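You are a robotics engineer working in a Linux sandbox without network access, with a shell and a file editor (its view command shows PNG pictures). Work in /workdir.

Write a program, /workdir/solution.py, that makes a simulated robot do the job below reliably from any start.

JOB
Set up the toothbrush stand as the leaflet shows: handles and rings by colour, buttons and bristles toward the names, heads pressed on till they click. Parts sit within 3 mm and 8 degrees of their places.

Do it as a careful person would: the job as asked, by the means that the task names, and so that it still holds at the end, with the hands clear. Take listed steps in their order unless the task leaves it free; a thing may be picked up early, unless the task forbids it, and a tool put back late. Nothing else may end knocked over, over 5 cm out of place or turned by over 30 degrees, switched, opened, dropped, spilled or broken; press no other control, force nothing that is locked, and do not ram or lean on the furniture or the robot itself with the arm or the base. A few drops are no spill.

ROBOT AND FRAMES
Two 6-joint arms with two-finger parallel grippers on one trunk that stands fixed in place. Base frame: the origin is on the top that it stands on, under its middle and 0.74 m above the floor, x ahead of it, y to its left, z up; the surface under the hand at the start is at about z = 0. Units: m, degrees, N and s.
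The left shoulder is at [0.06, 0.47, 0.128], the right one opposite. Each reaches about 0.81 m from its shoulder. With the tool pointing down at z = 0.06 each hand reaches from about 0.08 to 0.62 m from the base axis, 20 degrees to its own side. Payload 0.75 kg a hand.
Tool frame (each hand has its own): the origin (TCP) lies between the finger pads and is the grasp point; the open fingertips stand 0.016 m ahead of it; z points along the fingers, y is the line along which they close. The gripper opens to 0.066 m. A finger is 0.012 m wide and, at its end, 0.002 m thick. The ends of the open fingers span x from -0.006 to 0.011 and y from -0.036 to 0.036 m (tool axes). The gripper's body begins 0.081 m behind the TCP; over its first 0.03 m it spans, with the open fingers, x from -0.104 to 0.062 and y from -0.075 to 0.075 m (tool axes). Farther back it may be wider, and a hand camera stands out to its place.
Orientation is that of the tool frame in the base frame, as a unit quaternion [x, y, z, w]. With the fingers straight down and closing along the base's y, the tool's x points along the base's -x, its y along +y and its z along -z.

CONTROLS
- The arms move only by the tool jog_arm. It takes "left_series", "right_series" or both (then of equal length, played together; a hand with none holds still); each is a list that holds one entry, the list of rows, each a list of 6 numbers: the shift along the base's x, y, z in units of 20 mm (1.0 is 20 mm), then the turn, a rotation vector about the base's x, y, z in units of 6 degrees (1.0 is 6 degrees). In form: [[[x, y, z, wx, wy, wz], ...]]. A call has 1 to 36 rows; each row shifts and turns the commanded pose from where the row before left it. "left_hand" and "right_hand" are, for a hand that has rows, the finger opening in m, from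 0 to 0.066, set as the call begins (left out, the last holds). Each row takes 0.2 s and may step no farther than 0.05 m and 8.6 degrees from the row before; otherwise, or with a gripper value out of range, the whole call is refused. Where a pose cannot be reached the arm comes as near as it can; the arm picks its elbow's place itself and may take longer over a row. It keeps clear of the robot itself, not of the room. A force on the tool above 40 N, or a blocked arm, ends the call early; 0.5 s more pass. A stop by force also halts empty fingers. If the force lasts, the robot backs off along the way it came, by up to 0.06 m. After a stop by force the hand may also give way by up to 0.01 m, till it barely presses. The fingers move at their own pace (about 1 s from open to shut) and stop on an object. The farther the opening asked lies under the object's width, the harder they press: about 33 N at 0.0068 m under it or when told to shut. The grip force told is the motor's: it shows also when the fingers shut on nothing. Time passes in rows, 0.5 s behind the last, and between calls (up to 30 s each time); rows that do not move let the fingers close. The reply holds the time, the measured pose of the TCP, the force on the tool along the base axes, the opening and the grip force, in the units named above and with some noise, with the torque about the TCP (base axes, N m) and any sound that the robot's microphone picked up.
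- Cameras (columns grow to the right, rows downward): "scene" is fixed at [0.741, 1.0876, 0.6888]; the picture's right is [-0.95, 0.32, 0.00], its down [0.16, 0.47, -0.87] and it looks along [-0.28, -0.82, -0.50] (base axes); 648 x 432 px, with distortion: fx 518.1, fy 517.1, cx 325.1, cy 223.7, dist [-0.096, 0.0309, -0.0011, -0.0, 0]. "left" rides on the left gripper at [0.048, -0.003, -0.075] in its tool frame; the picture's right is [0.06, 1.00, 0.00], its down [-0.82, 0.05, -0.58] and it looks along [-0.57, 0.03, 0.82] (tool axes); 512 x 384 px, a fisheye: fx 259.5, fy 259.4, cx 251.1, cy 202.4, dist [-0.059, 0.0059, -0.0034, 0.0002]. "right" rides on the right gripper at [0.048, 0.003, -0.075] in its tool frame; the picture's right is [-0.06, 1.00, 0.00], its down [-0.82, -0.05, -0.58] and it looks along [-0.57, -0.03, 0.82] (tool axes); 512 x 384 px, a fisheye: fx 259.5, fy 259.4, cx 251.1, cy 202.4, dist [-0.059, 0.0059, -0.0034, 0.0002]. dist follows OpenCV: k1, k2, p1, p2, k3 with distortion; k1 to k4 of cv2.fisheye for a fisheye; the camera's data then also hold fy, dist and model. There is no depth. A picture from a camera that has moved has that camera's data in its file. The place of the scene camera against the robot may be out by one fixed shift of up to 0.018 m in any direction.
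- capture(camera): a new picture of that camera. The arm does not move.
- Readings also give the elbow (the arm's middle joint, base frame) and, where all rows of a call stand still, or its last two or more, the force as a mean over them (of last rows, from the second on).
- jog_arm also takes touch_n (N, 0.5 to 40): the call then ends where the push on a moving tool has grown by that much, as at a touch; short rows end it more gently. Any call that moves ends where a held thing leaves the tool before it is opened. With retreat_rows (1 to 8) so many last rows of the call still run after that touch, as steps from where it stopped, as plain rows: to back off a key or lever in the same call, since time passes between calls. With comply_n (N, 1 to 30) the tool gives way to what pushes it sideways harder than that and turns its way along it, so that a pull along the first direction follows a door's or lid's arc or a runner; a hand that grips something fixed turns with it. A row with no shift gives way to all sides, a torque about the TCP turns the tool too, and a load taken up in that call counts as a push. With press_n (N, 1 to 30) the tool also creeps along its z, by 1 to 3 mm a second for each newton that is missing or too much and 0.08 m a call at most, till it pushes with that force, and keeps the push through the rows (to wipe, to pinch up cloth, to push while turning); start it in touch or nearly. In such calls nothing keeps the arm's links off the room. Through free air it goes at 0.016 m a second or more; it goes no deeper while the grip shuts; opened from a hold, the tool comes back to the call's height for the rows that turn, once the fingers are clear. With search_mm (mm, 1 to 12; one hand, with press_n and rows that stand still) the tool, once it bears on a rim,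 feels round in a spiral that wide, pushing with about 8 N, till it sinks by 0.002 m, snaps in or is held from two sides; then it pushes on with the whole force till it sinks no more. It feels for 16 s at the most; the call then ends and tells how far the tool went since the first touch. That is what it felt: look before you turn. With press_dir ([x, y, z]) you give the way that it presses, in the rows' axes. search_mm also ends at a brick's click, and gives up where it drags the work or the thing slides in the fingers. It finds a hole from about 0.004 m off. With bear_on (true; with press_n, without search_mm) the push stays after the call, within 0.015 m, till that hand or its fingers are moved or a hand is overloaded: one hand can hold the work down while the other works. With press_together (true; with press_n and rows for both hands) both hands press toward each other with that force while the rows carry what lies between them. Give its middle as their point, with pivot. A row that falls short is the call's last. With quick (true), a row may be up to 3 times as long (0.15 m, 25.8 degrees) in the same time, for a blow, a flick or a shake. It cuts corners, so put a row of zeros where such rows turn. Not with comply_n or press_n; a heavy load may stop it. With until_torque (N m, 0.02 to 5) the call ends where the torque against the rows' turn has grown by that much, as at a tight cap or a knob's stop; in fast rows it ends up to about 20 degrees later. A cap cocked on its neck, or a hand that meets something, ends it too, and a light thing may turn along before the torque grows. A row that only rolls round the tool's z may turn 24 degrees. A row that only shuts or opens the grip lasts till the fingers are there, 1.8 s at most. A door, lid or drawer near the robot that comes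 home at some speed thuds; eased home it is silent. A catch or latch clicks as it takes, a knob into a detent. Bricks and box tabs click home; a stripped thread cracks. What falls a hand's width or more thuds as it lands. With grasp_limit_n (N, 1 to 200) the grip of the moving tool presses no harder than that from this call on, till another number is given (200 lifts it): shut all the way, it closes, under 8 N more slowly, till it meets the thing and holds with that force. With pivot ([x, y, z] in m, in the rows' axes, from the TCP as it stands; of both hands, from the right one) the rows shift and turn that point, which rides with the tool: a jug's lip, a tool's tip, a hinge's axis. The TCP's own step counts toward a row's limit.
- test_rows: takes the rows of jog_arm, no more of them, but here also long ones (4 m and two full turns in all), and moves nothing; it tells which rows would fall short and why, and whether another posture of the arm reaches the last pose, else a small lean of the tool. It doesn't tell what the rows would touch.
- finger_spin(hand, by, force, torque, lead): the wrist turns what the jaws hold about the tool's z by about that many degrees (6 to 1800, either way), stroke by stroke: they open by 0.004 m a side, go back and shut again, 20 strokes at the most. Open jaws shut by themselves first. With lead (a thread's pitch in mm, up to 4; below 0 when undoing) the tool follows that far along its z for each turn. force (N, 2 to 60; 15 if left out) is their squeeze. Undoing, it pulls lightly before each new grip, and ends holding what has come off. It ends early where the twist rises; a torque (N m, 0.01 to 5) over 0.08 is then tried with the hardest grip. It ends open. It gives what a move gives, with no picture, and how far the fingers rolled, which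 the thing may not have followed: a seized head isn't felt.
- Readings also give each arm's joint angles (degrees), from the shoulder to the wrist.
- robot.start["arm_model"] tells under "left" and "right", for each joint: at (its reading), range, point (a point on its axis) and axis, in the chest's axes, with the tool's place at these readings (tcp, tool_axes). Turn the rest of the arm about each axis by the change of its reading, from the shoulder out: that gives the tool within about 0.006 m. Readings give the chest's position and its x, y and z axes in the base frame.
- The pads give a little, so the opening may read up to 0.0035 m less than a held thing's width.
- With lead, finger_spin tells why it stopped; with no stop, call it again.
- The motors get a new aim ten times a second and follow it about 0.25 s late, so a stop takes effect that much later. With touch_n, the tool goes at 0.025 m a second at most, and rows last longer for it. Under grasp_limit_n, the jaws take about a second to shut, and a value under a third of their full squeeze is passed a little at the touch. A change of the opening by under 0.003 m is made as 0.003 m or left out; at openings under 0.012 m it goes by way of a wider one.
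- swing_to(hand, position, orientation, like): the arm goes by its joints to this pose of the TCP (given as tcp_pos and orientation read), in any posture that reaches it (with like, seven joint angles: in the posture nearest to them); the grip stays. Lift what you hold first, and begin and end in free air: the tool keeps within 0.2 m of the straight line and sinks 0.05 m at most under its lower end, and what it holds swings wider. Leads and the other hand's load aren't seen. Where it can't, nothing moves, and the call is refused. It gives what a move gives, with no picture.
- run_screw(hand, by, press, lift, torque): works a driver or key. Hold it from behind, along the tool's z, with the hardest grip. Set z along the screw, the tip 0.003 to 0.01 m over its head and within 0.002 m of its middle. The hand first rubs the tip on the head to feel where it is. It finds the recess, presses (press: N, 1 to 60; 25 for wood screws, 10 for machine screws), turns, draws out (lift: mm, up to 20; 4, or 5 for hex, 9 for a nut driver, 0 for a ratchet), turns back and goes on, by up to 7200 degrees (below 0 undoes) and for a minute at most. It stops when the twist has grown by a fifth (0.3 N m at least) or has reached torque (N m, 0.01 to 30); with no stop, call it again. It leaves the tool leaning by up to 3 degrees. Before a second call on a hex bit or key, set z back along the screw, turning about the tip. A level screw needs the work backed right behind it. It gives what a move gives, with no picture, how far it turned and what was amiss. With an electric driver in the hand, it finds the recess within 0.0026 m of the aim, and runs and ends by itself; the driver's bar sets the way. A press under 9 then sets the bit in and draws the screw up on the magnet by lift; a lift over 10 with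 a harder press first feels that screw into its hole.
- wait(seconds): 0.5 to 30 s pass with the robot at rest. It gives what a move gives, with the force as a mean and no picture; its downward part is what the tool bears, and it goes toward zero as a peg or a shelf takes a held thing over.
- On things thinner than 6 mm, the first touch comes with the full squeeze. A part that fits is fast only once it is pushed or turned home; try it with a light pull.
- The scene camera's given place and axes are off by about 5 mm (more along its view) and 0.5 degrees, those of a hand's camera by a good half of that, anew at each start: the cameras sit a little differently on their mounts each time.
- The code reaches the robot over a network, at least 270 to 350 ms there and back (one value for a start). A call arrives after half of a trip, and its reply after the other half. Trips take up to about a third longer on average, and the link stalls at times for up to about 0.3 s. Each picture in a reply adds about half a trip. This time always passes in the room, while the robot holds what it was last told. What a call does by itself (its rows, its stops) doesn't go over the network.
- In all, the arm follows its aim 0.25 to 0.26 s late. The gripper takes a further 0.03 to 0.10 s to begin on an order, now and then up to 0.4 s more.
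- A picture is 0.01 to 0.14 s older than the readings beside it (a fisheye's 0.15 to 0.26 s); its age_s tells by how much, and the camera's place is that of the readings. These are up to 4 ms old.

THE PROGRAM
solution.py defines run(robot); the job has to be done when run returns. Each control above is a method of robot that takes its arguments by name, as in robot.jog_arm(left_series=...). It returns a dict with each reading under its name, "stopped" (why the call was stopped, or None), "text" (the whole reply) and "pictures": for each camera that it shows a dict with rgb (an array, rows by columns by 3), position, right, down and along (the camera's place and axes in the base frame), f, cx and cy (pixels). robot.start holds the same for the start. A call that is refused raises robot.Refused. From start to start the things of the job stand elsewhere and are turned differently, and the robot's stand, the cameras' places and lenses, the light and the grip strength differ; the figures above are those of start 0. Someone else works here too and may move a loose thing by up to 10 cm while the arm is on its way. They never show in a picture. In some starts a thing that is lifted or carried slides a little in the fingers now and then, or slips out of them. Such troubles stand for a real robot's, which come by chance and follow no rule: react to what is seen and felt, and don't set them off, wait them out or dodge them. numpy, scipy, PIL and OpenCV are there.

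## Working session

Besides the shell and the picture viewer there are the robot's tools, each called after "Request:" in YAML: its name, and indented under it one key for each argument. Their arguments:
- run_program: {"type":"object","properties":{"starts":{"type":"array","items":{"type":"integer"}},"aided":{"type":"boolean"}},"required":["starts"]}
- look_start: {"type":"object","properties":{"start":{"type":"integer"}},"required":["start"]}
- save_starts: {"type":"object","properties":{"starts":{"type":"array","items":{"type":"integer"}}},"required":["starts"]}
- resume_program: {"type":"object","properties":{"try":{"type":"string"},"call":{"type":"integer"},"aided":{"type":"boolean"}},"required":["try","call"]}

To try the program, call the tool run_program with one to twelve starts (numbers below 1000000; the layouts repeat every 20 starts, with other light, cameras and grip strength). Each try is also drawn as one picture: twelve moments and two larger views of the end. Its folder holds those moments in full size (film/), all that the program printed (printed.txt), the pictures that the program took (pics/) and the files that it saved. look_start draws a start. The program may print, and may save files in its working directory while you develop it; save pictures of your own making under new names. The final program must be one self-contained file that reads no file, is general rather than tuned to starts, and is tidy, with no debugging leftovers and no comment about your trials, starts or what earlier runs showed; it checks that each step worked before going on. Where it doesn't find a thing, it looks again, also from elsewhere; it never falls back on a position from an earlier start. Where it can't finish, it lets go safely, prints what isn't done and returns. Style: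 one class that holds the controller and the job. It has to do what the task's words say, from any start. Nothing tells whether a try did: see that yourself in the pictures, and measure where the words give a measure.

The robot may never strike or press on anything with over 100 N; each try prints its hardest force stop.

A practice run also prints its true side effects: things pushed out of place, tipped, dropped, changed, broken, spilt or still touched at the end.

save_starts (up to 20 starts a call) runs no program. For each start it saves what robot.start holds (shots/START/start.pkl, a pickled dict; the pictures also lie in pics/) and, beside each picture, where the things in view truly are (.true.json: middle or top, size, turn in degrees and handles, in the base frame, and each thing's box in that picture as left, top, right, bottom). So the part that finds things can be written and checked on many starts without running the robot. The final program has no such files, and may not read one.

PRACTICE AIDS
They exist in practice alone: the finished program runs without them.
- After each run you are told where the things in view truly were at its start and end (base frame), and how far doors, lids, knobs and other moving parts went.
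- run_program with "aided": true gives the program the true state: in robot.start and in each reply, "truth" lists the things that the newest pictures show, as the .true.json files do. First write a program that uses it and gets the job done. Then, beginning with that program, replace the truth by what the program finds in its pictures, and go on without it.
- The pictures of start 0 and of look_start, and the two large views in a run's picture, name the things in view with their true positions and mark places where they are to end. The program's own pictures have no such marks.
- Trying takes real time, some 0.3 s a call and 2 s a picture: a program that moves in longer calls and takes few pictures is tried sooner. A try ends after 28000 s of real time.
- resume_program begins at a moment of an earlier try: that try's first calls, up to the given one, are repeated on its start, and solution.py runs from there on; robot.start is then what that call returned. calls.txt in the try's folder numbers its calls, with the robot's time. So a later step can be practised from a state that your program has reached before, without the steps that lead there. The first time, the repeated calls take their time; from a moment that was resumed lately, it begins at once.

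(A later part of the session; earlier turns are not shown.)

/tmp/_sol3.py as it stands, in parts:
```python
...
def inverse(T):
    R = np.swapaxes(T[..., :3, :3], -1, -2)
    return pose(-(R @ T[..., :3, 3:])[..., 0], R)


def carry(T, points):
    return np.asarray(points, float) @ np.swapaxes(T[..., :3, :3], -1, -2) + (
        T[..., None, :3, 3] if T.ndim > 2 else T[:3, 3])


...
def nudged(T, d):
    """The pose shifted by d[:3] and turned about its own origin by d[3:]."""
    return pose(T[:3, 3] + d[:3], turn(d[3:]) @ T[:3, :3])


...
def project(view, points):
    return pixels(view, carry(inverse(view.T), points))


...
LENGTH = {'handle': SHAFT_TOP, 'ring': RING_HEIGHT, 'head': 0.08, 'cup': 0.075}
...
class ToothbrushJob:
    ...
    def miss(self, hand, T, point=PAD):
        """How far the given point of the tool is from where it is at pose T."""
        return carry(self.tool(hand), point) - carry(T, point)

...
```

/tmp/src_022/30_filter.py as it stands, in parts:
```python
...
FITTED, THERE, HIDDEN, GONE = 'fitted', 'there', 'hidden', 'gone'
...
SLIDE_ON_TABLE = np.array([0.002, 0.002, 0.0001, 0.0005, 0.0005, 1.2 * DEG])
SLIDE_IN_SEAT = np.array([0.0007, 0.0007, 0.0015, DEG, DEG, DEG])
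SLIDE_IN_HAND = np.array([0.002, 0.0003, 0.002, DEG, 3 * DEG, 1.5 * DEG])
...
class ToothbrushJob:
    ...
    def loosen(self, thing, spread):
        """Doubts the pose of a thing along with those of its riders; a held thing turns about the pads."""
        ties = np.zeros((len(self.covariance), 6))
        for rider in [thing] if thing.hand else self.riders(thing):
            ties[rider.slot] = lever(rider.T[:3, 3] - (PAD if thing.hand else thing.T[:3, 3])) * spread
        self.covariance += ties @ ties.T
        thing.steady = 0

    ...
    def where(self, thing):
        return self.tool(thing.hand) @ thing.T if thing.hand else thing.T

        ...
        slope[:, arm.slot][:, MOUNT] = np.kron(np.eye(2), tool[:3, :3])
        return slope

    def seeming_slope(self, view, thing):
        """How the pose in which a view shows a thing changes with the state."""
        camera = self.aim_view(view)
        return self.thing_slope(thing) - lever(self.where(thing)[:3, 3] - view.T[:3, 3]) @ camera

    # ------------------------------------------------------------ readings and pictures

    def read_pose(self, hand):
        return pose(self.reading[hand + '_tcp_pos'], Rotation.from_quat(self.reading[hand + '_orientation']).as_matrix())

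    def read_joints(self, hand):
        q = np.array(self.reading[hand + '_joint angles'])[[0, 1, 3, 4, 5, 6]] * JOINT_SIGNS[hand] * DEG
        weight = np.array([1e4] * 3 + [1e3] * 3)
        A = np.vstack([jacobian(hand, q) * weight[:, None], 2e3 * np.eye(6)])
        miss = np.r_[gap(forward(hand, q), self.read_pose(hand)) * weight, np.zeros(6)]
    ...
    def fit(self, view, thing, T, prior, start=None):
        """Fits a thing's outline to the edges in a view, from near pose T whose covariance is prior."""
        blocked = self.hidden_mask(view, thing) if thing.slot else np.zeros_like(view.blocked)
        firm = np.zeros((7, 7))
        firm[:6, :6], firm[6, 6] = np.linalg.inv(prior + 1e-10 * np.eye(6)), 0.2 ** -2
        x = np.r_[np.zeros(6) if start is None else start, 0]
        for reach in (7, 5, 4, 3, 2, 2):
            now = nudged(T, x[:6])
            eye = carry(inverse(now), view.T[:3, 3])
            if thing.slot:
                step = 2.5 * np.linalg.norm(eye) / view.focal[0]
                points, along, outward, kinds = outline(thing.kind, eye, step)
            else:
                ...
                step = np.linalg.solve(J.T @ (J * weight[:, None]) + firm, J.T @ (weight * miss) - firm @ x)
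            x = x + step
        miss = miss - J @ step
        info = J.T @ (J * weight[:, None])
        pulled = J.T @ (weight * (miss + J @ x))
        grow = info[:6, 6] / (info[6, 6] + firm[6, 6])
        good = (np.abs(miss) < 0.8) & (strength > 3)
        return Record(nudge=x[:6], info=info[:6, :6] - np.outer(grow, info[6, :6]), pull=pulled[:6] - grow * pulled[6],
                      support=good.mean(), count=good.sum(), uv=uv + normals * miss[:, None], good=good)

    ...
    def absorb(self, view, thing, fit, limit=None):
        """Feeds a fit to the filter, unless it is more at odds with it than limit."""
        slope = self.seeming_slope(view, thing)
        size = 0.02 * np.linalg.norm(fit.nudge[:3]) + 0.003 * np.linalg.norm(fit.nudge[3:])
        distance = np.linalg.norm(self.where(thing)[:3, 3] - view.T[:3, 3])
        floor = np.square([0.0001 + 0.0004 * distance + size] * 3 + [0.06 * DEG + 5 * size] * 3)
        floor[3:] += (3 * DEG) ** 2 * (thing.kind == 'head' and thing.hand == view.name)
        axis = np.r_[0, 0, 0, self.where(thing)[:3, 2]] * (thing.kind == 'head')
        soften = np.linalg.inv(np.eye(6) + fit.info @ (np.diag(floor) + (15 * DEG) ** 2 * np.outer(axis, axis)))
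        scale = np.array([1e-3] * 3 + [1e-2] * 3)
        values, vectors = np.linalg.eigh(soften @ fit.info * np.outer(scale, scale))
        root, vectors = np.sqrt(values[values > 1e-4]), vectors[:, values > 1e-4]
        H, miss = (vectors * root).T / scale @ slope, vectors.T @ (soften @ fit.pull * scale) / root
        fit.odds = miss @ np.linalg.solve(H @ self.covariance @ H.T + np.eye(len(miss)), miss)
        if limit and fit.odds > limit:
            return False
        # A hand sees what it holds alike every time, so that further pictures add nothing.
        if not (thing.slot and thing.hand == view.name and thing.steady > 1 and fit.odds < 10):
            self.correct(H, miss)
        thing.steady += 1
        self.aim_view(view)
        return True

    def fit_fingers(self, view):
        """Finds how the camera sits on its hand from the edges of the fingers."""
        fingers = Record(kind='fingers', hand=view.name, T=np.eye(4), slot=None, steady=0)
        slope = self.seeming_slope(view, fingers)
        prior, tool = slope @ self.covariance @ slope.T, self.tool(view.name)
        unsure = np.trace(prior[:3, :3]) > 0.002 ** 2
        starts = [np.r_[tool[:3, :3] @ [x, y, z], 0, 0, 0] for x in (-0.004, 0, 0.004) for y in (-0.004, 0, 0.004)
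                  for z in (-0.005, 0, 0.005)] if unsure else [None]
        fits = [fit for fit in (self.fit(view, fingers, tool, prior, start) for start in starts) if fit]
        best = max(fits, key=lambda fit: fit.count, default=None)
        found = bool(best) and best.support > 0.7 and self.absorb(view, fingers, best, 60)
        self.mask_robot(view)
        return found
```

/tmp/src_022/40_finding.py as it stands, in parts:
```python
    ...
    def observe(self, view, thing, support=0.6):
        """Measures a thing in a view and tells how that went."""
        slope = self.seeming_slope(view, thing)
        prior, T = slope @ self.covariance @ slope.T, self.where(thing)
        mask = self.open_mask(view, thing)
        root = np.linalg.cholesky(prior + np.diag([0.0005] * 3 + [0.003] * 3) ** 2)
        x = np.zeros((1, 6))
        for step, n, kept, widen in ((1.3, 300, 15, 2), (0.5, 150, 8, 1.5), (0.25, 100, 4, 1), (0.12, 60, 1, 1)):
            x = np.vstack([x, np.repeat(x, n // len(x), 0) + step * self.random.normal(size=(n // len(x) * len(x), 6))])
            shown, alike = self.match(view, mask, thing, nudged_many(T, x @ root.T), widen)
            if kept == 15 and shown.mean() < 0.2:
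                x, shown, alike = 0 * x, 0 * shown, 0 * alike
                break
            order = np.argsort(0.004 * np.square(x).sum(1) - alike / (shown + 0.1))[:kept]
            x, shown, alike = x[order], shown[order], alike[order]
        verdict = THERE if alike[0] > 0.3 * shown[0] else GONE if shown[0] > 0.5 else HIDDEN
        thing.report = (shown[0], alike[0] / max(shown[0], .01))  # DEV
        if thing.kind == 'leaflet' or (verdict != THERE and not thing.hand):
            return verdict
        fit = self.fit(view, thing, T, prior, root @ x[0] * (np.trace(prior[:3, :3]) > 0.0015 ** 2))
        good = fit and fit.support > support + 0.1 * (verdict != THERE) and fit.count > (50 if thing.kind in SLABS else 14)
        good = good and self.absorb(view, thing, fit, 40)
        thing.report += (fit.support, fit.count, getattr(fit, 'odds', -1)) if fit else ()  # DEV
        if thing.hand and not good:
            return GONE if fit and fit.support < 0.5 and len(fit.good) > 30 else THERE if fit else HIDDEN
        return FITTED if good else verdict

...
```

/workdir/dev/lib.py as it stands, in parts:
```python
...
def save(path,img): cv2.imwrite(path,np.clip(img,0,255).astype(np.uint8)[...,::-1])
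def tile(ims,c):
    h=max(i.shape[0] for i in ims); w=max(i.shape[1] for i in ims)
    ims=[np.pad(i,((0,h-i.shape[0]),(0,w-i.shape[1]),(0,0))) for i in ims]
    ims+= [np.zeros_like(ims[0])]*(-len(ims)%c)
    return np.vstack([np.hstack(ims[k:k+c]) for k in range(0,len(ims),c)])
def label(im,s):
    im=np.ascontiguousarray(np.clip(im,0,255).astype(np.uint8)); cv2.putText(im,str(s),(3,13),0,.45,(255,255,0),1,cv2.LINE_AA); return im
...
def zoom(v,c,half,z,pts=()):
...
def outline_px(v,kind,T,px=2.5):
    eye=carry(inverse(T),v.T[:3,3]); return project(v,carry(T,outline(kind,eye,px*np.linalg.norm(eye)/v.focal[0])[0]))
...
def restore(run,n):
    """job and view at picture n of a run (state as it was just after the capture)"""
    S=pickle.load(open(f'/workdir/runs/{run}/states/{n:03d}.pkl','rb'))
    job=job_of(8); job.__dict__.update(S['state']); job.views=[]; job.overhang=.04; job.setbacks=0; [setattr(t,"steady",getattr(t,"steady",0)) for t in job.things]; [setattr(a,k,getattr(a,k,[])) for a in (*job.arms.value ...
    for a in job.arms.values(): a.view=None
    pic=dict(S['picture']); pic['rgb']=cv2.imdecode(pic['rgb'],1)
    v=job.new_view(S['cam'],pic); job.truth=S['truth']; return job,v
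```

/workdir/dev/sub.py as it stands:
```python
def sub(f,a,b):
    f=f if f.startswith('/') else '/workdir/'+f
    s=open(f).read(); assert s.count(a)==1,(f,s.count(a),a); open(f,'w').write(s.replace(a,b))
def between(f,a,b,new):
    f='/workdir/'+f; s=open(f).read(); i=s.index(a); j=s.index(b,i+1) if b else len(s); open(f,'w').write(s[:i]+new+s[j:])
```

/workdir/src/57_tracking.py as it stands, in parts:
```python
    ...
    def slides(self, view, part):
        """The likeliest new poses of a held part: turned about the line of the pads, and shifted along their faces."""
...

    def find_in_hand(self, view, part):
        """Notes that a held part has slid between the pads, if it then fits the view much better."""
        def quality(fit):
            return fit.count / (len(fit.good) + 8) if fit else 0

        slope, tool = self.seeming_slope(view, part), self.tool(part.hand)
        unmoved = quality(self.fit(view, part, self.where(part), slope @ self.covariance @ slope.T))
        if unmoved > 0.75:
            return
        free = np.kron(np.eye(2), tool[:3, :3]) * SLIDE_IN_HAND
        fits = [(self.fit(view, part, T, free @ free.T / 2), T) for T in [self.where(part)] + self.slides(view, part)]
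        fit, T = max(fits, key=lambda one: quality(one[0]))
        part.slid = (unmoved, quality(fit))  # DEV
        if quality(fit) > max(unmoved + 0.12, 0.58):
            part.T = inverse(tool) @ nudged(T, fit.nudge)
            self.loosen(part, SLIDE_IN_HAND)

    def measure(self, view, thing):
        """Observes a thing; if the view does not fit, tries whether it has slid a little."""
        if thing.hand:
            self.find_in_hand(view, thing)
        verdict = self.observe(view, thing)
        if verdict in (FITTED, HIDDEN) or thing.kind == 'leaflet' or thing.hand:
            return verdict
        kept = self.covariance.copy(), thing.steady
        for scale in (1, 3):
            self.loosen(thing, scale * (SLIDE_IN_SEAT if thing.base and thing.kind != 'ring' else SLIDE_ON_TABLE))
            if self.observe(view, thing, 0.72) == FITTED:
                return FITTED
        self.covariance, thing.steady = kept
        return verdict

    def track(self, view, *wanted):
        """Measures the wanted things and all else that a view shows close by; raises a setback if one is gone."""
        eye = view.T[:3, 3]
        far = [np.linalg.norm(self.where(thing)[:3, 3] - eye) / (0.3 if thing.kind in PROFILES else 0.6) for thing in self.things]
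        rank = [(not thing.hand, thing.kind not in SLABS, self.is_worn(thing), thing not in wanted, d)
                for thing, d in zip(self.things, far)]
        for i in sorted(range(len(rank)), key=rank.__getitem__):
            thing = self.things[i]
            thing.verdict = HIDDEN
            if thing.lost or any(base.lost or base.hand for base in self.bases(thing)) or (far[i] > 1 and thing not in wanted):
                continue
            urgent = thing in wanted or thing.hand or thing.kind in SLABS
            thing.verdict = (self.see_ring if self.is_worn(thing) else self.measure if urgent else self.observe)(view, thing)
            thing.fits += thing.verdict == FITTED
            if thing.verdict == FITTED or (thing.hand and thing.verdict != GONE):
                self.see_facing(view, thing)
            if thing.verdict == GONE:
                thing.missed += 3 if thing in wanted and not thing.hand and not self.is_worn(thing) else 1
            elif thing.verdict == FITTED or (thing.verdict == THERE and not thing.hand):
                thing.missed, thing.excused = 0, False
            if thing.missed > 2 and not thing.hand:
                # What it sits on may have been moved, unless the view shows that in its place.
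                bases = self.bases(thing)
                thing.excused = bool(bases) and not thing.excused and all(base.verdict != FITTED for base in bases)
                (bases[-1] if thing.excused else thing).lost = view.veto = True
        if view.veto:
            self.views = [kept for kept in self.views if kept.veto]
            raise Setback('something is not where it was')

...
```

```bash
cd /workdir; export OMP_NUM_THREADS=1; (python3 dev/t_slide.py synth 020_start60  > /tmp/a1.txt 2>&1 &) ; python3 dev/t_slide.py synth 022_start69 022_start88 > /tmp/a2.txt 2>&1; sleep 5; cat /tmp/a1.txt /tmp/a2.txt | awk '{f=$(NF-3); t=$NF; if (f>1.5 || t>3 || $6!="fitted") print; else n++} END{print n, "good"}'
```

```text
60 33 yhand a -9 gone q 0.19 0.92 foot err 0.1 tilt err 0.0
60 42 yhand a 2 there q 0.57 0.88 foot err 0.4 tilt err 0.1
60 45 yhand a -9 fitted q 0.36 0.87 foot err 3.2 tilt err 1.0
60 48 yhand a -18 fitted q 0.20 0.91 foot err 4.0 tilt err 0.6
60 57 phand a 23 fitted q 0.20 0.88 foot err 2.8 tilt err 0.4
60 66 bhand a -17 there q 0.18 0.90 foot err 0.1 tilt err 0.0
60 69 bhand a 6 gone q 0.35 0.86 foot err 0.4 tilt err 0.4
60 87 thand a -23 gone q 0.11 0.82 foot err 0.3 tilt err 0.2
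60 99 yring a 7 fitted q 0.21 0.62 foot err 3.3 tilt err 3.3
60 108 pring a 17 fitted q 0.28 0.66 foot err 3.6 tilt err 0.6
60 123 pring a -18 there q 0.30 0.71 foot err 0.2 tilt err 0.7
60 144 bring a -11 fitted q 0.33 0.73 foot err 1.9 tilt err 1.8
60 165 tring a 20 gone q 0.38 0.58 foot err 1.1 tilt err 1.5
60 174 head0 a 9 fitted q 0.65 0.89 foot err 1.8 tilt err 6.7
60 177 head0 a 8 fitted q 0.71 0.82 foot err 10.6 tilt err 8.0
60 189 head1 a 17 fitted q 0.41 0.82 foot err 4.3 tilt err 4.1
60 198 head1 a -6 fitted q 0.67 0.78 foot err 6.7 tilt err 6.2
60 201 head1 a -5 fitted q 0.55 0.89 foot err 3.8 tilt err 6.5
60 210 head2 a -20 fitted q 0.25 0.81 foot err 1.8 tilt err 0.2
60 216 head2 a 8 fitted q 0.61 0.82 foot err 4.7 tilt err 2.8
60 219 head2 a 16 fitted q 0.31 0.83 foot err 2.7 tilt err 2.6
60 228 head3 a 25 fitted q 0.43 0.71 foot err 2.7 tilt err 1.8
69 24 yhand a 1 fitted q 0.50 0.86 foot err 1.8 tilt err 1.4
69 33 yhand a -9 there q 0.22 0.91 foot err 0.2 tilt err 0.0
69 57 phand a -9 fitted q 0.38 0.90 foot err 3.4 tilt err 0.4
69 78 bhand a -18 gone q 0.32 0.89 foot err 0.2 tilt err 0.1
69 99 yring a 23 fitted q 0.20 0.87 foot err 2.9 tilt err 5.4
69 102 yring a -17 gone q 0.08 0.81 foot err 1.3 tilt err 0.4
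69 111 pring a 6 fitted q 0.21 0.64 foot err 4.6 tilt err 4.5
69 126 bring a 7 fitted q 0.34 0.67 foot err 1.8 tilt err 0.3
69 180 tring a 17 gone q 0.26 0.87 foot err 0.2 tilt err 0.3
88 27 thand a -18 gone q 0.08 0.90 foot err 0.2 tilt err 0.1
88 30 thand a -15 gone q 0.22 0.89 foot err 0.5 tilt err 0.3
88 42 bhand a 18 gone q 0.32 0.85 foot err 0.9 tilt err 0.4
88 45 bhand a -11 fitted q 0.31 0.84 foot err 10.6 tilt err 6.2
88 48 bhand a 17 gone q 0.21 0.83 foot err 2.1 tilt err 0.9
88 99 pring a -20 fitted q 0.32 0.73 foot err 1.8 tilt err 4.1
88 126 head0 a -12 fitted q 0.53 0.87 foot err 2.4 tilt err 2.3
88 135 head0 a -6 fitted q 0.61 0.80 foot err 1.7 tilt err 0.1
88 147 head1 a -3 fitted q 0.71 0.88 foot err 8.2 tilt err 2.6
88 156 head1 a -11 fitted q 0.53 0.77 foot err 1.8 tilt err 0.6
88 159 head1 a 24 there q 0.30 0.59 foot err 17.1 tilt err 15.9
88 180 head3 a 0 fitted q 0.56 0.70 foot err 1.7 tilt err 0.7
88 192 cup a -16 fitted q 0.22 0.80 foot err 2.9 tilt err 0.7
28 good
```

```bash
cd /workdir && cat > /tmp/e1.py <<'EOF'
exec(open('/workdir/dev/sub.py').read())
between('src/57_tracking.py', "    def find_in_hand(self", "    def track(self", '''    def find_in_hand(self, view, part):
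        """Tells whether a held part has slid between the pads, and notes where to."""
        def quality(fit):
            return fit.count / (len(fit.good) + 8) if fit else 0

        def plain_fit():
            slope = self.seeming_slope(view, part)
            return self.fit(view, part, self.where(part), slope @ self.covariance @ slope.T)

        unmoved, tool = quality(plain_fit()), self.tool(part.hand)
        if unmoved > 0.75:
            return False
        free = np.kron(np.eye(2), tool[:3, :3]) * SLIDE_IN_HAND
        fits = [(self.fit(view, part, T, free @ free.T / 2), T) for T in [self.where(part)] + self.slides(view, part)]
        fit, T = max(fits, key=lambda one: quality(one[0]))
        part.slid = (unmoved, quality(fit))  # DEV
        if quality(fit) < max(unmoved + 0.12, 0.58):
            return False
        part.T = inverse(tool) @ nudged(T, fit.nudge)
        self.loosen(part, SLIDE_IN_HAND / 2)
        fit = plain_fit()
        return bool(fit) and self.absorb(view, part, fit)

    def measure(self, view, thing):
        """Observes a thing; if the view does not fit, tries whether it has slid a little."""
        if thing.hand:
            return FITTED if self.find_in_hand(view, thing) else self.observe(view, thing)
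        verdict = self.observe(view, thing)
        if verdict in (FITTED, HIDDEN) or thing.kind == 'leaflet':
            return verdict
        kept = self.covariance.copy(), thing.steady
        for scale in (1, 3):
            self.loosen(thing, scale * (SLIDE_IN_SEAT if thing.base and thing.kind != 'ring' else SLIDE_ON_TABLE))
            if self.observe(view, thing, 0.72) == FITTED:
                return FITTED
        self.covariance, thing.steady = kept
        return verdict

''')
sub('src/30_filter.py', "np.linalg.inv(prior + 1e-10 * np.eye(6)), 0.2 ** -2", "np.linalg.inv(prior + 1e-10 * np.eye(6)), (0.7 if thing.hand and thing.kind == 'head' else 0.2) ** -2")
sub('src/40_finding.py', "root @ x[0] * (np.trace(prior[:3, :3]) > 0.0015 ** 2))", "root @ x[0] * (np.trace(prior[:3, :3]) > 0.0015 ** 2 and not thing.hand))")
EOF
python3 /tmp/e1.py; export OMP_NUM_THREADS=1; (python3 dev/t_slide.py real 020_start60 020_start68 > /tmp/a1.txt 2>&1 &) ; python3 dev/t_slide.py real 022_start69 022_start88 > /tmp/a2.txt 2>&1; sleep 25; cat /tmp/a1.txt /tmp/a2.txt | cut -c1-170 | grep -v cup | awk '/JUMP/ || /Error/ || /line/ {print} !/JUMP/{n++} END{print n, "without jump"}';  (python3 dev/t_slide.py synth 020_start60  > /tmp/a1.txt 2>&1 &) ; python3 dev/t_slide.py synth 022_start69 022_start88 > /tmp/a2.txt 2>&1; sleep 5; cat /tmp/a1.txt /tmp/a2.txt | awk '{f=$(NF-3); t=$NF; if (f>1.5 || t>3 || $6!="fitted") print; else n++} END{print n, "good"}'
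```

```text
60 110 pring G (0.76,1.00,0.69,57,-1) e[8,-4,2]t11/9 | q 0.28 0.64 JUMP [ 1.3 -0.   3. ] rot [ 0.1  0.  -0.6] 0.3s
60 111 pring G (0.67,1.00,0.70,57,-1) e[7,-4,2]t0/4 | q 0.27 0.66 JUMP [1.2 0.  3. ] rot [ 0.2 -0.2 -0.8] 0.3s
60 112 pring G (0.65,1.00,0.39,40,-1) e[7,-4,3]t0/4 | q 0.24 0.65 JUMP [ 2.6 -0.   2.8] rot [-1.3 11.4 -5.7] 0.3s
60 113 pring G (0.59,1.00,0.72,59,-1) e[7,-4,1]t8/4 | q 0.27 0.65 JUMP [ 0.5 -0.1  4.7] rot [ 0.2 -1.2 -0.5] 0.3s
60 114 pring F (0.77,1.00,0.72,60,0) e[6,-4,-2]t9/5 | q 0.52 0.70 JUMP [ 1.4 -0.   2.7] rot [ 0.1  0.5 -0.6] 0.3s
60 174 head0 F (0.66,0.73,0.70,86,8) e[8,-3,2]y-1t6/5 | q 0.66 0.86 JUMP [-0.3  0.3  2.9] rot [ 0.2  5.8 -0.4] 0.5s
60 175 head0 F (0.74,0.69,0.70,86,5) e[8,-3,2]y-0 | q 0.65 0.77 JUMP [-0.1  0.1  3.2] rot [ 0.   4.4 -0.2] 0.6s
60 177 head0 F (0.75,0.60,0.70,86,3) e[8,-3,2]y-0 | q 0.66 0.82 JUMP [-0.4 -0.   3.8] rot [ 0.   6.4 -0.1] 0.5s
60 220 head2 F (0.78,1.00,0.76,78,6) e[5,-3,1]y-1t1/2 | q 0.70 0.84 JUMP [-1.2  0.   3. ] rot [ 0.3 -0.8  1.1] 0.5s
68 50 phand F (0.50,0.91,0.64,86,11) e[-1,1,0]y-0t1/2 | q 0.61 0.85 JUMP [0.1 0.1 0.1] rot [-0.4  0.1  0.3] 0.5s
68 163 head1 F (0.61,1.00,0.63,71,2) e[-10,2,13]y150t46/61 | q 0.60 0.80 JUMP [-7.6 -0.   5.3] rot [-0.2 17.8  1. ] 0.6s
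68 164 head1 T (0.53,0.93,0.67,64,-1) e[-2,-18,3]y153t1/14 | q 0.54 0.67 JUMP [ 2.7 -0.6  3.8] rot [-0.6 -7.9  0.5] 0.6s
68 165 head1 F (0.68,0.81,0.73,68,1) e[-4,-22,-1]y153t13/15 | q 0.41 0.59 JUMP [-6.6 -1.   9. ] rot [-1.1 11.5  1.3] 0.6s
69 41 yhand T (0.80,0.98,0.69,114,-1) e[2,-1,2]y4t4/4 | q 0.58 0.75 JUMP [0.1 0.5 2.3] rot [ 0.6 -0.5 -0.3] 0.5s
69 43 yhand T (0.75,0.99,0.68,113,-1) e[2,-1,1]y3 | q 0.56 0.80 JUMP [-0.1  0.4  2.6] rot [ 0.7 -0.2 -0.4] 0.5s
69 44 yhand T (0.81,1.00,0.54,81,-1) e[2,-1,2]y3t1/2 | q 0.49 0.78 JUMP [-0.3  0.5  2.9] rot [ 0.6 -0.3 -0.4] 0.5s
69 45 yhand T (0.55,0.96,0.56,70,-1) e[2,-2,2]y3t2/2 | q 0.57 0.75 JUMP [-1.3  0.6  2.7] rot [ 0.6 -1.6 -0.3] 0.5s
69 122 bring F (0.40,1.00,0.62,49,18) e[2,-1,-1]t2/2 | q 0.59 0.80 JUMP [-2.4  0.2  1.8] rot [ 0.3 -1.5 -0.5] 0.3s
69 124 bring F (0.57,0.99,0.67,54,8) e[4,-16,-6]t8/5 | q 0.48 0.86 JUMP [-3.5  1.4  3.3] rot [ -0.1 -16.8  -1.6] 0.3s
69 126 bring F (0.60,1.00,0.64,51,0) e[6,-15,-3]t2/12 | q 0.61 0.85 JUMP [  2.4  -0.2 -10.4] rot [  0.2 -11.2   0.8] 0.3s
88 158 head1 F (0.67,0.99,0.73,54,4) e[-1,0,-1]y-0 | q 0.65 0.79 JUMP [0.2 0.1 0.6] rot [ 0.7 -0.4  1.9] 0.5s
88 169 head2 T (0.89,0.76) e[-1,-1,0]y-1t15/14 | q 0.53 0.65 JUMP [-3.9  0.1 -0.4] rot [ 0.6 -9.4  0.3] 0.5s
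74 without jump
60 99 yring a 7 fitted q 0.21 0.62 foot err 2.3 tilt err 3.7
60 108 pring a 17 fitted q 0.28 0.66 foot err 3.2 tilt err 0.7
60 144 bring a -11 fitted q 0.33 0.73 foot err 2.4 tilt err 2.4
60 174 head0 a 9 fitted q 0.64 0.88 foot err 1.8 tilt err 6.9
60 177 head0 a 8 fitted q 0.72 0.82 foot err 10.6 tilt err 8.0
60 189 head1 a 17 fitted q 0.43 0.81 foot err 7.3 tilt err 5.0
60 198 head1 a -6 fitted q 0.66 0.79 foot err 0.8 tilt err 3.9
60 201 head1 a -5 fitted q 0.54 0.90 foot err 4.0 tilt err 6.5
60 216 head2 a 8 fitted q 0.60 0.82 foot err 4.1 tilt err 2.4
60 219 head2 a 16 fitted q 0.33 0.83 foot err 2.0 tilt err 2.6
60 228 head3 a 25 fitted q 0.44 0.73 foot err 7.1 tilt err 10.1
60 237 head3 a -12 fitted q 0.56 0.85 foot err 2.1 tilt err 0.5
69 111 pring a 6 fitted q 0.21 0.64 foot err 3.9 tilt err 4.6
69 126 bring a 7 fitted q 0.34 0.67 foot err 7.6 tilt err 6.8
88 42 bhand a 18 fitted q 0.32 0.85 foot err 2.3 tilt err 0.9
88 45 bhand a -11 fitted q 0.31 0.84 foot err 1.8 tilt err 0.9
88 48 bhand a 17 fitted q 0.21 0.83 foot err 2.1 tilt err 0.9
88 99 pring a -20 fitted q 0.32 0.73 foot err 2.4 tilt err 5.4
88 114 yring a 16 fitted q 0.23 0.81 foot err 2.0 tilt err 2.8
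88 147 head1 a -3 fitted q 0.71 0.88 foot err 2.6 tilt err 8.5
88 159 head1 a 24 fitted q 0.27 0.60 foot err 17.2 tilt err 15.5
88 171 head2 a -21 fitted q 0.33 0.89 foot err 2.3 tilt err 0.7
88 180 head3 a 0 fitted q 0.57 0.69 foot err 3.3 tilt err 0.3
88 183 head3 a 1 fitted q 0.75 0.86 foot err 2.0 tilt err 1.3
48 good
```

```bash
cd /workdir && for n in 170 171 172 173 174 175 176 177 178; do grep -o "#$n [lr]\|head0\*:[^ ]*" <(grep "#$n " runs/020_start60/trace.txt) | tr '\n' ' '; echo; done; grep "plan head0" runs/020_start60/trace.txt; cat > /tmp/v3.py <<'EOF'
exec(open('/workdir/dev/lib.py').read())
ims=[]
for run,n in [('020_start60',173),('020_start60',174),('020_start60',177),('022_start88',169)]:
    job,v=restore(run,n); part=next(t for t in job.things if t.hand)
    A=job.where(part); job.find_in_hand(v,part); B=job.where(part)
    c=project(v,carry(A,[0,0,LENGTH[part.kind]*.45])); h=(38,100)
    ims.append(label(zoom(v,c,h,4,[(outline_px(v,part.kind,A,4),(255,0,0)),(outline_px(v,part.kind,B,4),(0,255,0))]),f'{run[-2:]} {n}'))
save('/tmp/m.png',tile(ims,4))
EOF
OMP_NUM_THREADS=1 python3 /tmp/v3.py
```

```text
#170 l 
#171 l 
#172 l head0*:F(0.47,0.66,0.63,70,6)e[10,-3,0]y-1 
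#173 l head0*:F(0.70,0.69,0.82,100,11)e[9,-3,0]y0t12/12 
#174 l head0*:F(0.66,0.73,0.70,86,8)e[8,-3,2]y-1t6/5 
#175 l head0*:F(0.74,0.69,0.70,86,5)e[8,-3,2]y-0 
#176 l head0*:F(0.74,0.63,0.73,89,9)e[8,-4,2]y0 
#177 l head0*:F(0.75,0.60,0.70,86,3)e[8,-3,2]y-0 
#178 l 
   plan head0 left final pitch 60 w 0.011 worth 1.06
   plan head0* left final pitch 60 w None worth 1.04
   plan head0 right final pitch 50 w 0.011 worth 1.29
   plan head0* right final pitch 50 w None worth 1.10
```

View /tmp/m.png

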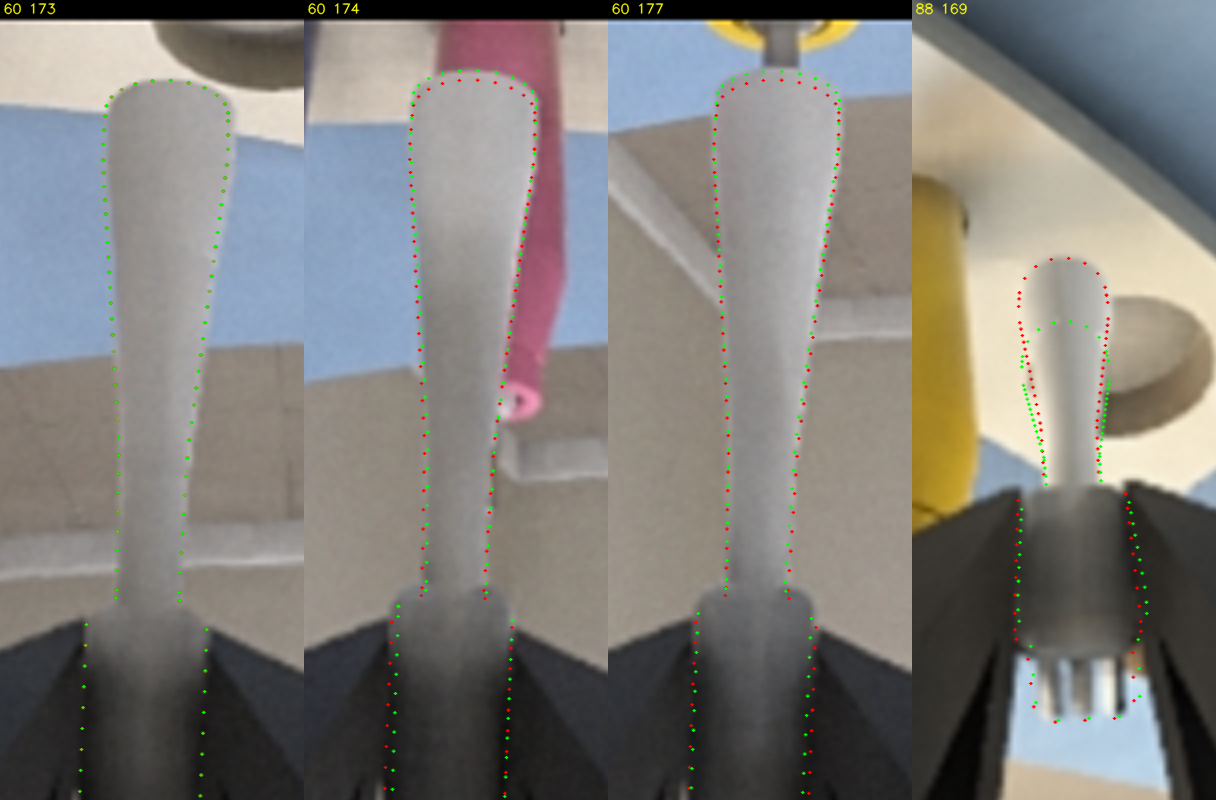

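```bash
cd /workdir && cat > /tmp/e1.py <<'EOF'
exec(open('/workdir/dev/sub.py').read())
between('src/57_tracking.py', "    def find_in_hand(self", "    def measure(self", '''    def find_in_hand(self, view, part):
        """Tells whether a held part has slid between the pads, and notes where to."""
        tool, here = self.tool(part.hand), self.where(part)

        def fitted(T, prior):
            fit = self.fit(view, part, T, prior)
            if not fit:
                return 0, T
            T = nudged(T, fit.nudge)
            turned = np.linalg.norm(np.cross(T[:3, 2], here[:3, 2]))
            return fit.count / (len(fit.good) + 8) - (1 if part.kind == 'head' else 0.15) * min(turned, 0.2), T

        unmoved = fitted(here, self.seeming_doubt(view, part))[0]
        if unmoved > 0.75:
            return False
        free = np.kron(np.eye(2), tool[:3, :3]) * SLIDE_IN_HAND
        quality, T = max((fitted(T, free @ free.T / 2) for T in [here] + self.slides(view, part)), key=lambda one: one[0])
        part.slid = (unmoved, quality)  # DEV
        if quality < max(unmoved + 0.1, 0.55):
            return False
        part.T = inverse(tool) @ T
        self.loosen(part, SLIDE_IN_HAND / 2)
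        fit = self.fit(view, part, T, self.seeming_doubt(view, part))
        return bool(fit) and self.absorb(view, part, fit)

''')
sub('src/30_filter.py', '''    # ------------------------------------------------------------ readings and pictures
''', '''    def seeming_doubt(self, view, thing):
        slope = self.seeming_slope(view, thing)
        return slope @ self.covariance @ slope.T

    # ------------------------------------------------------------ readings and pictures
''')
sub('src/30_filter.py', '''        slope = self.seeming_slope(view, fingers)
        prior, tool = slope @ self.covariance @ slope.T, self.tool(view.name)
''', '''        prior, tool = self.seeming_doubt(view, fingers), self.tool(view.name)
''')
sub('src/40_finding.py', '''        slope = self.seeming_slope(view, thing)
        prior, T = slope @ self.covariance @ slope.T, self.where(thing)
''', '''        prior, T = self.seeming_doubt(view, thing), self.where(thing)
''')
EOF
python3 /tmp/e1.py; export OMP_NUM_THREADS=1; (python3 dev/t_slide.py real 020_start60 020_start68 > /tmp/a1.txt 2>&1 &) ; python3 dev/t_slide.py real 022_start69 022_start88 > /tmp/a2.txt 2>&1; sleep 25; cat /tmp/a1.txt /tmp/a2.txt | cut -c1-170 | grep -v "cup\|pring" | awk '/JUMP/ || /Error/ || /line/ {print} !/JUMP/{n++} END{print n, "without jump"}';  (python3 dev/t_slide.py synth 020_start60  > /tmp/a1.txt 2>&1 &) ; python3 dev/t_slide.py synth 022_start69 022_start88 > /tmp/a2.txt 2>&1; sleep 5; cat /tmp/a1.txt /tmp/a2.txt | awk '{f=$(NF-3); t=$NF; if (f>2.5 || t>5 || $6!="fitted") print; else n++} END{print n, "good"}'
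```

```text
60 134 bring F (0.58,1.00,0.72,58,0) e[7,-4,-1]t2/2 | q 0.66 0.77 JUMP [ 0.4 -0.  -0.7] rot [ 0.2  0.3 -0.1] 0.4s
60 174 head0 F (0.66,0.73,0.70,86,8) e[8,-3,2]y-1t6/5 | q 0.66 0.81 JUMP [1.6 0.2 0.7] rot [ 0.1 -0.2 -0.3] 0.6s
60 175 head0 F (0.74,0.69,0.70,86,5) e[8,-3,2]y-0 | q 0.65 0.75 JUMP [ 1.  -0.   1.7] rot [ 0.1  0.7 -0. ] 0.6s
60 177 head0 F (0.75,0.60,0.70,86,3) e[8,-3,2]y-0 | q 0.66 0.81 JUMP [ 1.3 -0.1  1.7] rot [0.  0.6 0.2] 0.6s
60 220 head2 F (0.78,1.00,0.76,78,6) e[5,-3,1]y-1t1/2 | q 0.70 0.84 JUMP [-1.5  0.   3.5] rot [ 0.3 -0.4  1.1] 0.5s
68 50 phand F (0.50,0.91,0.64,86,11) e[-1,1,0]y-0t1/2 | q 0.61 0.85 JUMP [0.1 0.1 0.1] rot [-0.4  0.1  0.3] 0.5s
68 84 bring T (0.68,1.00,0.43,52,-1) e[0,0,-1] | q 0.53 0.64 JUMP [-0.3  0.   0.9] rot [ 0.2 -3.3  0.1] 0.3s
69 41 yhand T (0.80,0.98,0.69,114,-1) e[2,-1,2]y4t4/4 | q 0.57 0.75 JUMP [0.1 0.5 2.3] rot [ 0.6 -0.5 -0.4] 0.5s
69 42 yhand T (0.78,1.00,0.57,94,-1) e[1,-2,2]y4 | q 0.72 0.84 JUMP [0.3 0.5 2. ] rot [ 0.6 -0.4 -0.4] 0.5s
69 43 yhand T (0.75,0.99,0.68,113,-1) e[2,-1,1]y3 | q 0.56 0.79 JUMP [-0.1  0.4  2.6] rot [ 0.7 -0.2 -0.4] 0.5s
69 44 yhand T (0.81,1.00,0.54,81,-1) e[2,-1,2]y3t1/2 | q 0.49 0.78 JUMP [-0.3  0.5  2.9] rot [ 0.6 -0.3 -0.4] 0.5s
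69 45 yhand T (0.55,0.96,0.56,70,-1) e[2,-2,2]y3t2/2 | q 0.57 0.74 JUMP [-1.3  0.6  2.7] rot [ 0.6 -1.6 -0.3] 0.5s
69 122 bring F (0.40,1.00,0.62,49,18) e[2,-1,-1]t2/2 | q 0.58 0.80 JUMP [-2.4  0.2  1.8] rot [ 0.3 -1.5 -0.5] 0.3s
69 124 bring F (0.57,0.99,0.67,54,8) e[4,-16,-6]t8/5 | q 0.48 0.83 JUMP [-3.5  1.4  3.3] rot [ -0.1 -16.8  -1.6] 0.3s
69 126 bring F (0.60,1.00,0.64,51,0) e[6,-15,-3]t2/12 | q 0.61 0.82 JUMP [  2.4  -0.2 -10.4] rot [  0.2 -11.2   0.8] 0.3s
88 158 head1 F (0.67,0.99,0.73,54,4) e[-1,0,-1]y-0 | q 0.64 0.77 JUMP [0.2 0.1 0.6] rot [ 0.7 -0.4  1.9] 0.6s
57 without jump
60 108 pring a 17 fitted q 0.28 0.63 foot err 3.2 tilt err 0.7
60 174 head0 a 9 fitted q 0.64 0.85 foot err 1.8 tilt err 6.9
60 177 head0 a 8 fitted q 0.72 0.77 foot err 10.6 tilt err 8.0
60 189 head1 a 17 fitted q 0.42 0.61 foot err 7.3 tilt err 5.0
60 198 head1 a -6 fitted q 0.66 0.72 foot err 6.7 tilt err 6.2
60 216 head2 a 8 fitted q 0.59 0.73 foot err 4.1 tilt err 2.4
60 228 head3 a 25 gone q 0.44 0.53 foot err 26.8 tilt err 24.0
69 111 pring a 6 fitted q 0.21 0.64 foot err 3.7 tilt err 4.6
69 126 bring a 7 fitted q 0.34 0.64 foot err 7.6 tilt err 6.8
88 99 pring a -20 fitted q 0.31 0.70 foot err 2.4 tilt err 5.4
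88 126 head0 a -12 fitted q 0.65 0.71 foot err 10.6 tilt err 12.0
88 135 head0 a -6 fitted q 0.63 0.69 foot err 7.3 tilt err 6.2
88 156 head1 a -11 fitted q 0.50 0.57 foot err 13.1 tilt err 10.7
88 159 head1 a 24 gone q 0.26 0.47 foot err 27.1 tilt err 22.9
58 good
```

```bash
cd /workdir && cat > /tmp/e1.py <<'EOF'
exec(open('/workdir/dev/sub.py').read())
sub('src/57_tracking.py', '''            turned = np.linalg.norm(np.cross(T[:3, 2], here[:3, 2]))
            return fit.count / (len(fit.good) + 8) - (1 if part.kind == 'head' else 0.15) * min(turned, 0.2), T
''', '''            telling, turned = 0.1 + fit.normals[:, 1] ** 2, np.linalg.norm(np.cross(T[:3, 2], here[:3, 2]))
            return telling @ fit.good / (telling.sum() + 2) - (0.8 if part.kind == 'head' else 0.15) * min(turned, 0.15), T
''')
sub('src/30_filter.py', "support=good.mean(), count=good.sum(), uv=uv + normals * miss[:, None], good=good)", "support=good.mean(), count=good.sum(), good=good, normals=normals)")
EOF
python3 /tmp/e1.py; export OMP_NUM_THREADS=1; (python3 dev/t_slide.py real 020_start60 020_start68 > /tmp/a1.txt 2>&1 &) ; python3 dev/t_slide.py real 022_start69 022_start88 > /tmp/a2.txt 2>&1; sleep 35; cat /tmp/a1.txt /tmp/a2.txt | cut -c1-170 | grep -v "cup\|60 11. pring\|69 4. yh" | awk '/JUMP/ || /Error/ || /line/ {print} !/JUMP/{n++} END{print n, "without jump"}';  (python3 dev/t_slide.py synth 020_start60  > /tmp/a1.txt 2>&1 &) ; python3 dev/t_slide.py synth 022_start69 022_start88 > /tmp/a2.txt 2>&1; sleep 5; cat /tmp/a1.txt /tmp/a2.txt | awk '{f=$(NF-3); t=$NF; if (f>2.5 || t>5 || $6!="fitted") print; else n++} END{print n, "good"}'
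```

```text
60 26 yhand F (0.81,0.71,0.87,153,9) e[5,-3,2]y-2 | q 0.74 0.84 JUMP [-0.7  0.   0.2] rot [-0.1  0.7  0.1] 0.5s
60 68 bhand F (0.81,0.50,0.81,135,16) e[9,-3,0]y5 | q 0.64 0.87 JUMP [0.9 0.3 0. ] rot [-0.2 -0.5  0.1] 0.5s
60 69 bhand F (0.81,0.49,0.82,136,14) e[8,-3,0]y5 | q 0.70 0.84 JUMP [0.7 0.2 0.1] rot [-0.1 -0.4  0.1] 0.5s
60 174 head0 F (0.66,0.73,0.70,86,8) e[8,-3,2]y-1t6/5 | q 0.27 0.83 JUMP [0.5 0.2 2.3] rot [ 0.2  3.3 -0.3] 0.6s
60 175 head0 F (0.74,0.69,0.70,86,5) e[8,-3,2]y-0 | q 0.32 0.81 JUMP [ 1.  -0.   1.7] rot [ 0.1  0.7 -0. ] 0.5s
60 176 head0 F (0.74,0.63,0.73,89,9) e[8,-4,2]y0 | q 0.43 0.84 JUMP [ 0.8 -0.1  2.5] rot [0.1 1.1 0.1] 0.6s
60 177 head0 F (0.75,0.60,0.70,86,3) e[8,-3,2]y-0 | q 0.28 0.86 JUMP [ 1.3 -0.1  1.7] rot [0.  0.6 0.2] 0.6s
60 182 head0 F (0.79,0.71,0.84,99,17) e[9,-5,-3]y-1 | q 0.62 0.80 JUMP [-3.3  0.4  0.3] rot [-0.3  4.3  1.2] 0.6s
60 197 head1 F (0.73,0.99,0.91,102,0) e[8,-3,-2]y-1t7/7 | q 0.74 0.85 JUMP [-0.5 -0.1  3.8] rot [-0.1  1.3  0.1] 0.6s
60 217 head2 F (0.76,0.99,0.88,89,6) e[7,-3,-1]y-2t17/17 | q 0.73 0.84 JUMP [ 0.5 -0.2 -0. ] rot [ 0.4 -1.1 -0.7] 0.5s
60 218 head2 F (0.77,0.85,0.78,79,0) e[7,-3,1]y-2t33/33 | q 0.35 0.76 JUMP [-0.8 -0.2  2.4] rot [ 0.1 -1.4  0.8] 0.5s
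60 219 head2 F (0.87,1.00,0.76,78,6) e[5,-3,0]y-1 | q 0.37 0.77 JUMP [-1.4 -0.   3.5] rot [ 0.2 -0.8  0.7] 0.5s
60 220 head2 F (0.78,1.00,0.76,78,6) e[5,-3,1]y-1t1/2 | q 0.35 0.78 JUMP [-1.5  0.   3.5] rot [ 0.3 -0.4  1.1] 0.5s
60 221 head2 F (0.84,0.99,0.89,92,7) e[5,-3,1]y-2 | q 0.70 0.82 JUMP [-1.1 -0.1  2.8] rot [ 0.2 -0.4  1. ] 0.5s
60 236 head3 F (0.83,0.98,0.91,97,4) e[8,-3,-1]y-2 | q 0.71 0.87 JUMP [-1.1 -0.   4.4] rot [-0.2  2.5  0.5] 0.6s
60 237 head3 F (0.81,1.00,0.87,95,6) e[7,-4,-1]y-3t13/13 | q 0.65 0.78 JUMP [-0.3 -0.1 -1.6] rot [ 0.1  1.  -0.6] 0.5s
60 238 head3 F (0.88,0.99,0.91,97,0) e[5,-4,-1]y-3t44/44 | q 0.63 0.76 JUMP [-0.3 -0.2  2.3] rot [0.4 0.4 0.7] 0.5s
60 239 head3 F (0.88,0.99,0.78,82,0) e[6,-3,0]y-2 | q 0.61 0.79 JUMP [-1.4 -0.2  4.4] rot [0.3 2.5 0.6] 0.5s
60 240 head3 F (0.88,0.99,0.87,91,1) e[6,-3,0]y-2 | q 0.64 0.81 JUMP [ 0.3 -0.   0.7] rot [ 0.2 -0.6 -0.1] 0.5s
60 241 head3 F (0.88,0.99,0.90,95,1) e[7,-3,0]y-2 | q 0.66 0.83 JUMP [-1.5 -0.2  4.2] rot [0.2 2.6 0.4] 0.5s
68 50 phand F (0.50,0.91,0.64,86,11) e[-1,1,0]y-0t1/2 | q 0.74 0.86 JUMP [0.1 0.1 0.1] rot [-0.4  0.1  0.3] 0.5s
68 84 bring T (0.68,1.00,0.43,52,-1) e[0,0,-1] | q 0.59 0.70 JUMP [-0.3  0.   0.9] rot [ 0.2 -3.3  0.1] 0.3s
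68 128 head0 F (0.81,1.00,0.83,71,4) e[0,0,0]y1t11/11 | q 0.60 0.79 JUMP [-0.3 -0.4  0.6] rot [-0.3 -0.5 -0.9] 0.6s
68 129 head0 F (0.70,1.00,0.83,72,4) e[-1,-1,-1]y0t13/13 | q 0.59 0.83 JUMP [ 0.  -0.4  0.5] rot [-0.5 -0.9 -1.5] 0.5s
68 132 head0 F (0.74,1.00,0.86,75,3) e[0,0,0]y0 | q 0.65 0.78 JUMP [ 0.8 -0.4  1. ] rot [-0.6 -1.9 -2. ] 0.5s
68 165 head1 F (0.68,0.81,0.73,68,1) e[-4,-22,-1]y153t13/15 | q 0.36 0.56 JUMP [-6.6 -1.   9. ] rot [-1.1 11.5  1.3] 0.6s
68 190 head3 F (0.79,1.00,0.83,74,1) e[-2,-1,0]y-0t14/15 | q 0.67 0.81 JUMP [ 0.4 -0.2 -0. ] rot [-0.6 -1.3 -0.7] 0.5s
68 191 head3 F (0.57,1.00,0.79,70,0) e[-2,-1,0]y1t32/31 | q 0.62 0.76 JUMP [ 0.9 -0.1  0.4] rot [-0.3 -1.9 -0.4] 0.5s
69 55 phand F (0.79,0.94,0.81,134,7) e[1,-1,0]y-5t19/19 | q 0.69 0.82 JUMP [-0.9 -0.2  0.5] rot [ 0.2  0.7 -0.1] 0.5s
69 56 phand F (0.81,0.78,0.90,147,13) e[1,-1,1]y-13 | q 0.72 0.84 JUMP [-0.9 -0.4  1.1] rot [ 0.1  0.7 -0. ] 0.5s
69 122 bring F (0.40,1.00,0.62,49,18) e[2,-1,-1]t2/2 | q 0.66 0.88 JUMP [-2.4  0.2  1.8] rot [ 0.3 -1.5 -0.5] 0.3s
69 124 bring F (0.57,0.99,0.67,54,8) e[4,-16,-6]t8/5 | q 0.56 0.93 JUMP [-3.5  1.4  3.3] rot [ -0.1 -16.8  -1.6] 0.3s
69 126 bring F (0.60,1.00,0.64,51,0) e[6,-15,-3]t2/12 | q 0.66 0.92 JUMP [  2.4  -0.2 -10.4] rot [  0.2 -11.2   0.8] 0.3s
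88 40 bhand F (0.81,0.56,0.80,131,35) e[0,0,0]y-1t1/2 | q 0.68 0.84 JUMP [ 1.2  0.2 -0.6] rot [-0.3  1.7  0.2] 0.5s
88 54 phand F (0.81,0.94,0.90,147,6) e[0,-1,0]y-1 | q 0.75 0.88 JUMP [-0.6 -0.2  0.8] rot [ 1.   0.1 -0.6] 0.5s
88 171 head2 F (0.84,0.83) e[0,-2,0]y-1 | q 0.68 0.86 JUMP [ 0.8  0.6 -1.3] rot [-0.2 -0.1  0.3] 0.5s
88 172 head2 F (0.85,0.81) e[-1,-1,0]y-0 | q 0.54 0.76 JUMP [0.  0.5 0.6] rot [-0.3  0.9  0.2] 0.5s
47 without jump
60 108 pring a 17 fitted q 0.29 0.69 foot err 3.2 tilt err 0.7
60 174 head0 a 9 fitted q 0.42 0.87 foot err 3.3 tilt err 9.9
60 177 head0 a 8 fitted q 0.65 0.83 foot err 1.6 tilt err 5.2
60 198 head1 a -6 fitted q 0.31 0.79 foot err 3.2 tilt err 3.3
60 216 head2 a 8 fitted q 0.38 0.78 foot err 4.6 tilt err 2.7
69 111 pring a 6 fitted q 0.21 0.68 foot err 3.7 tilt err 4.6
88 99 pring a -20 fitted q 0.32 0.80 foot err 2.4 tilt err 5.4
88 147 head1 a -3 fitted q 0.49 0.79 foot err 2.6 tilt err 8.5
88 159 head1 a 24 gone q 0.27 0.48 foot err 27.1 tilt err 22.9
63 good
```

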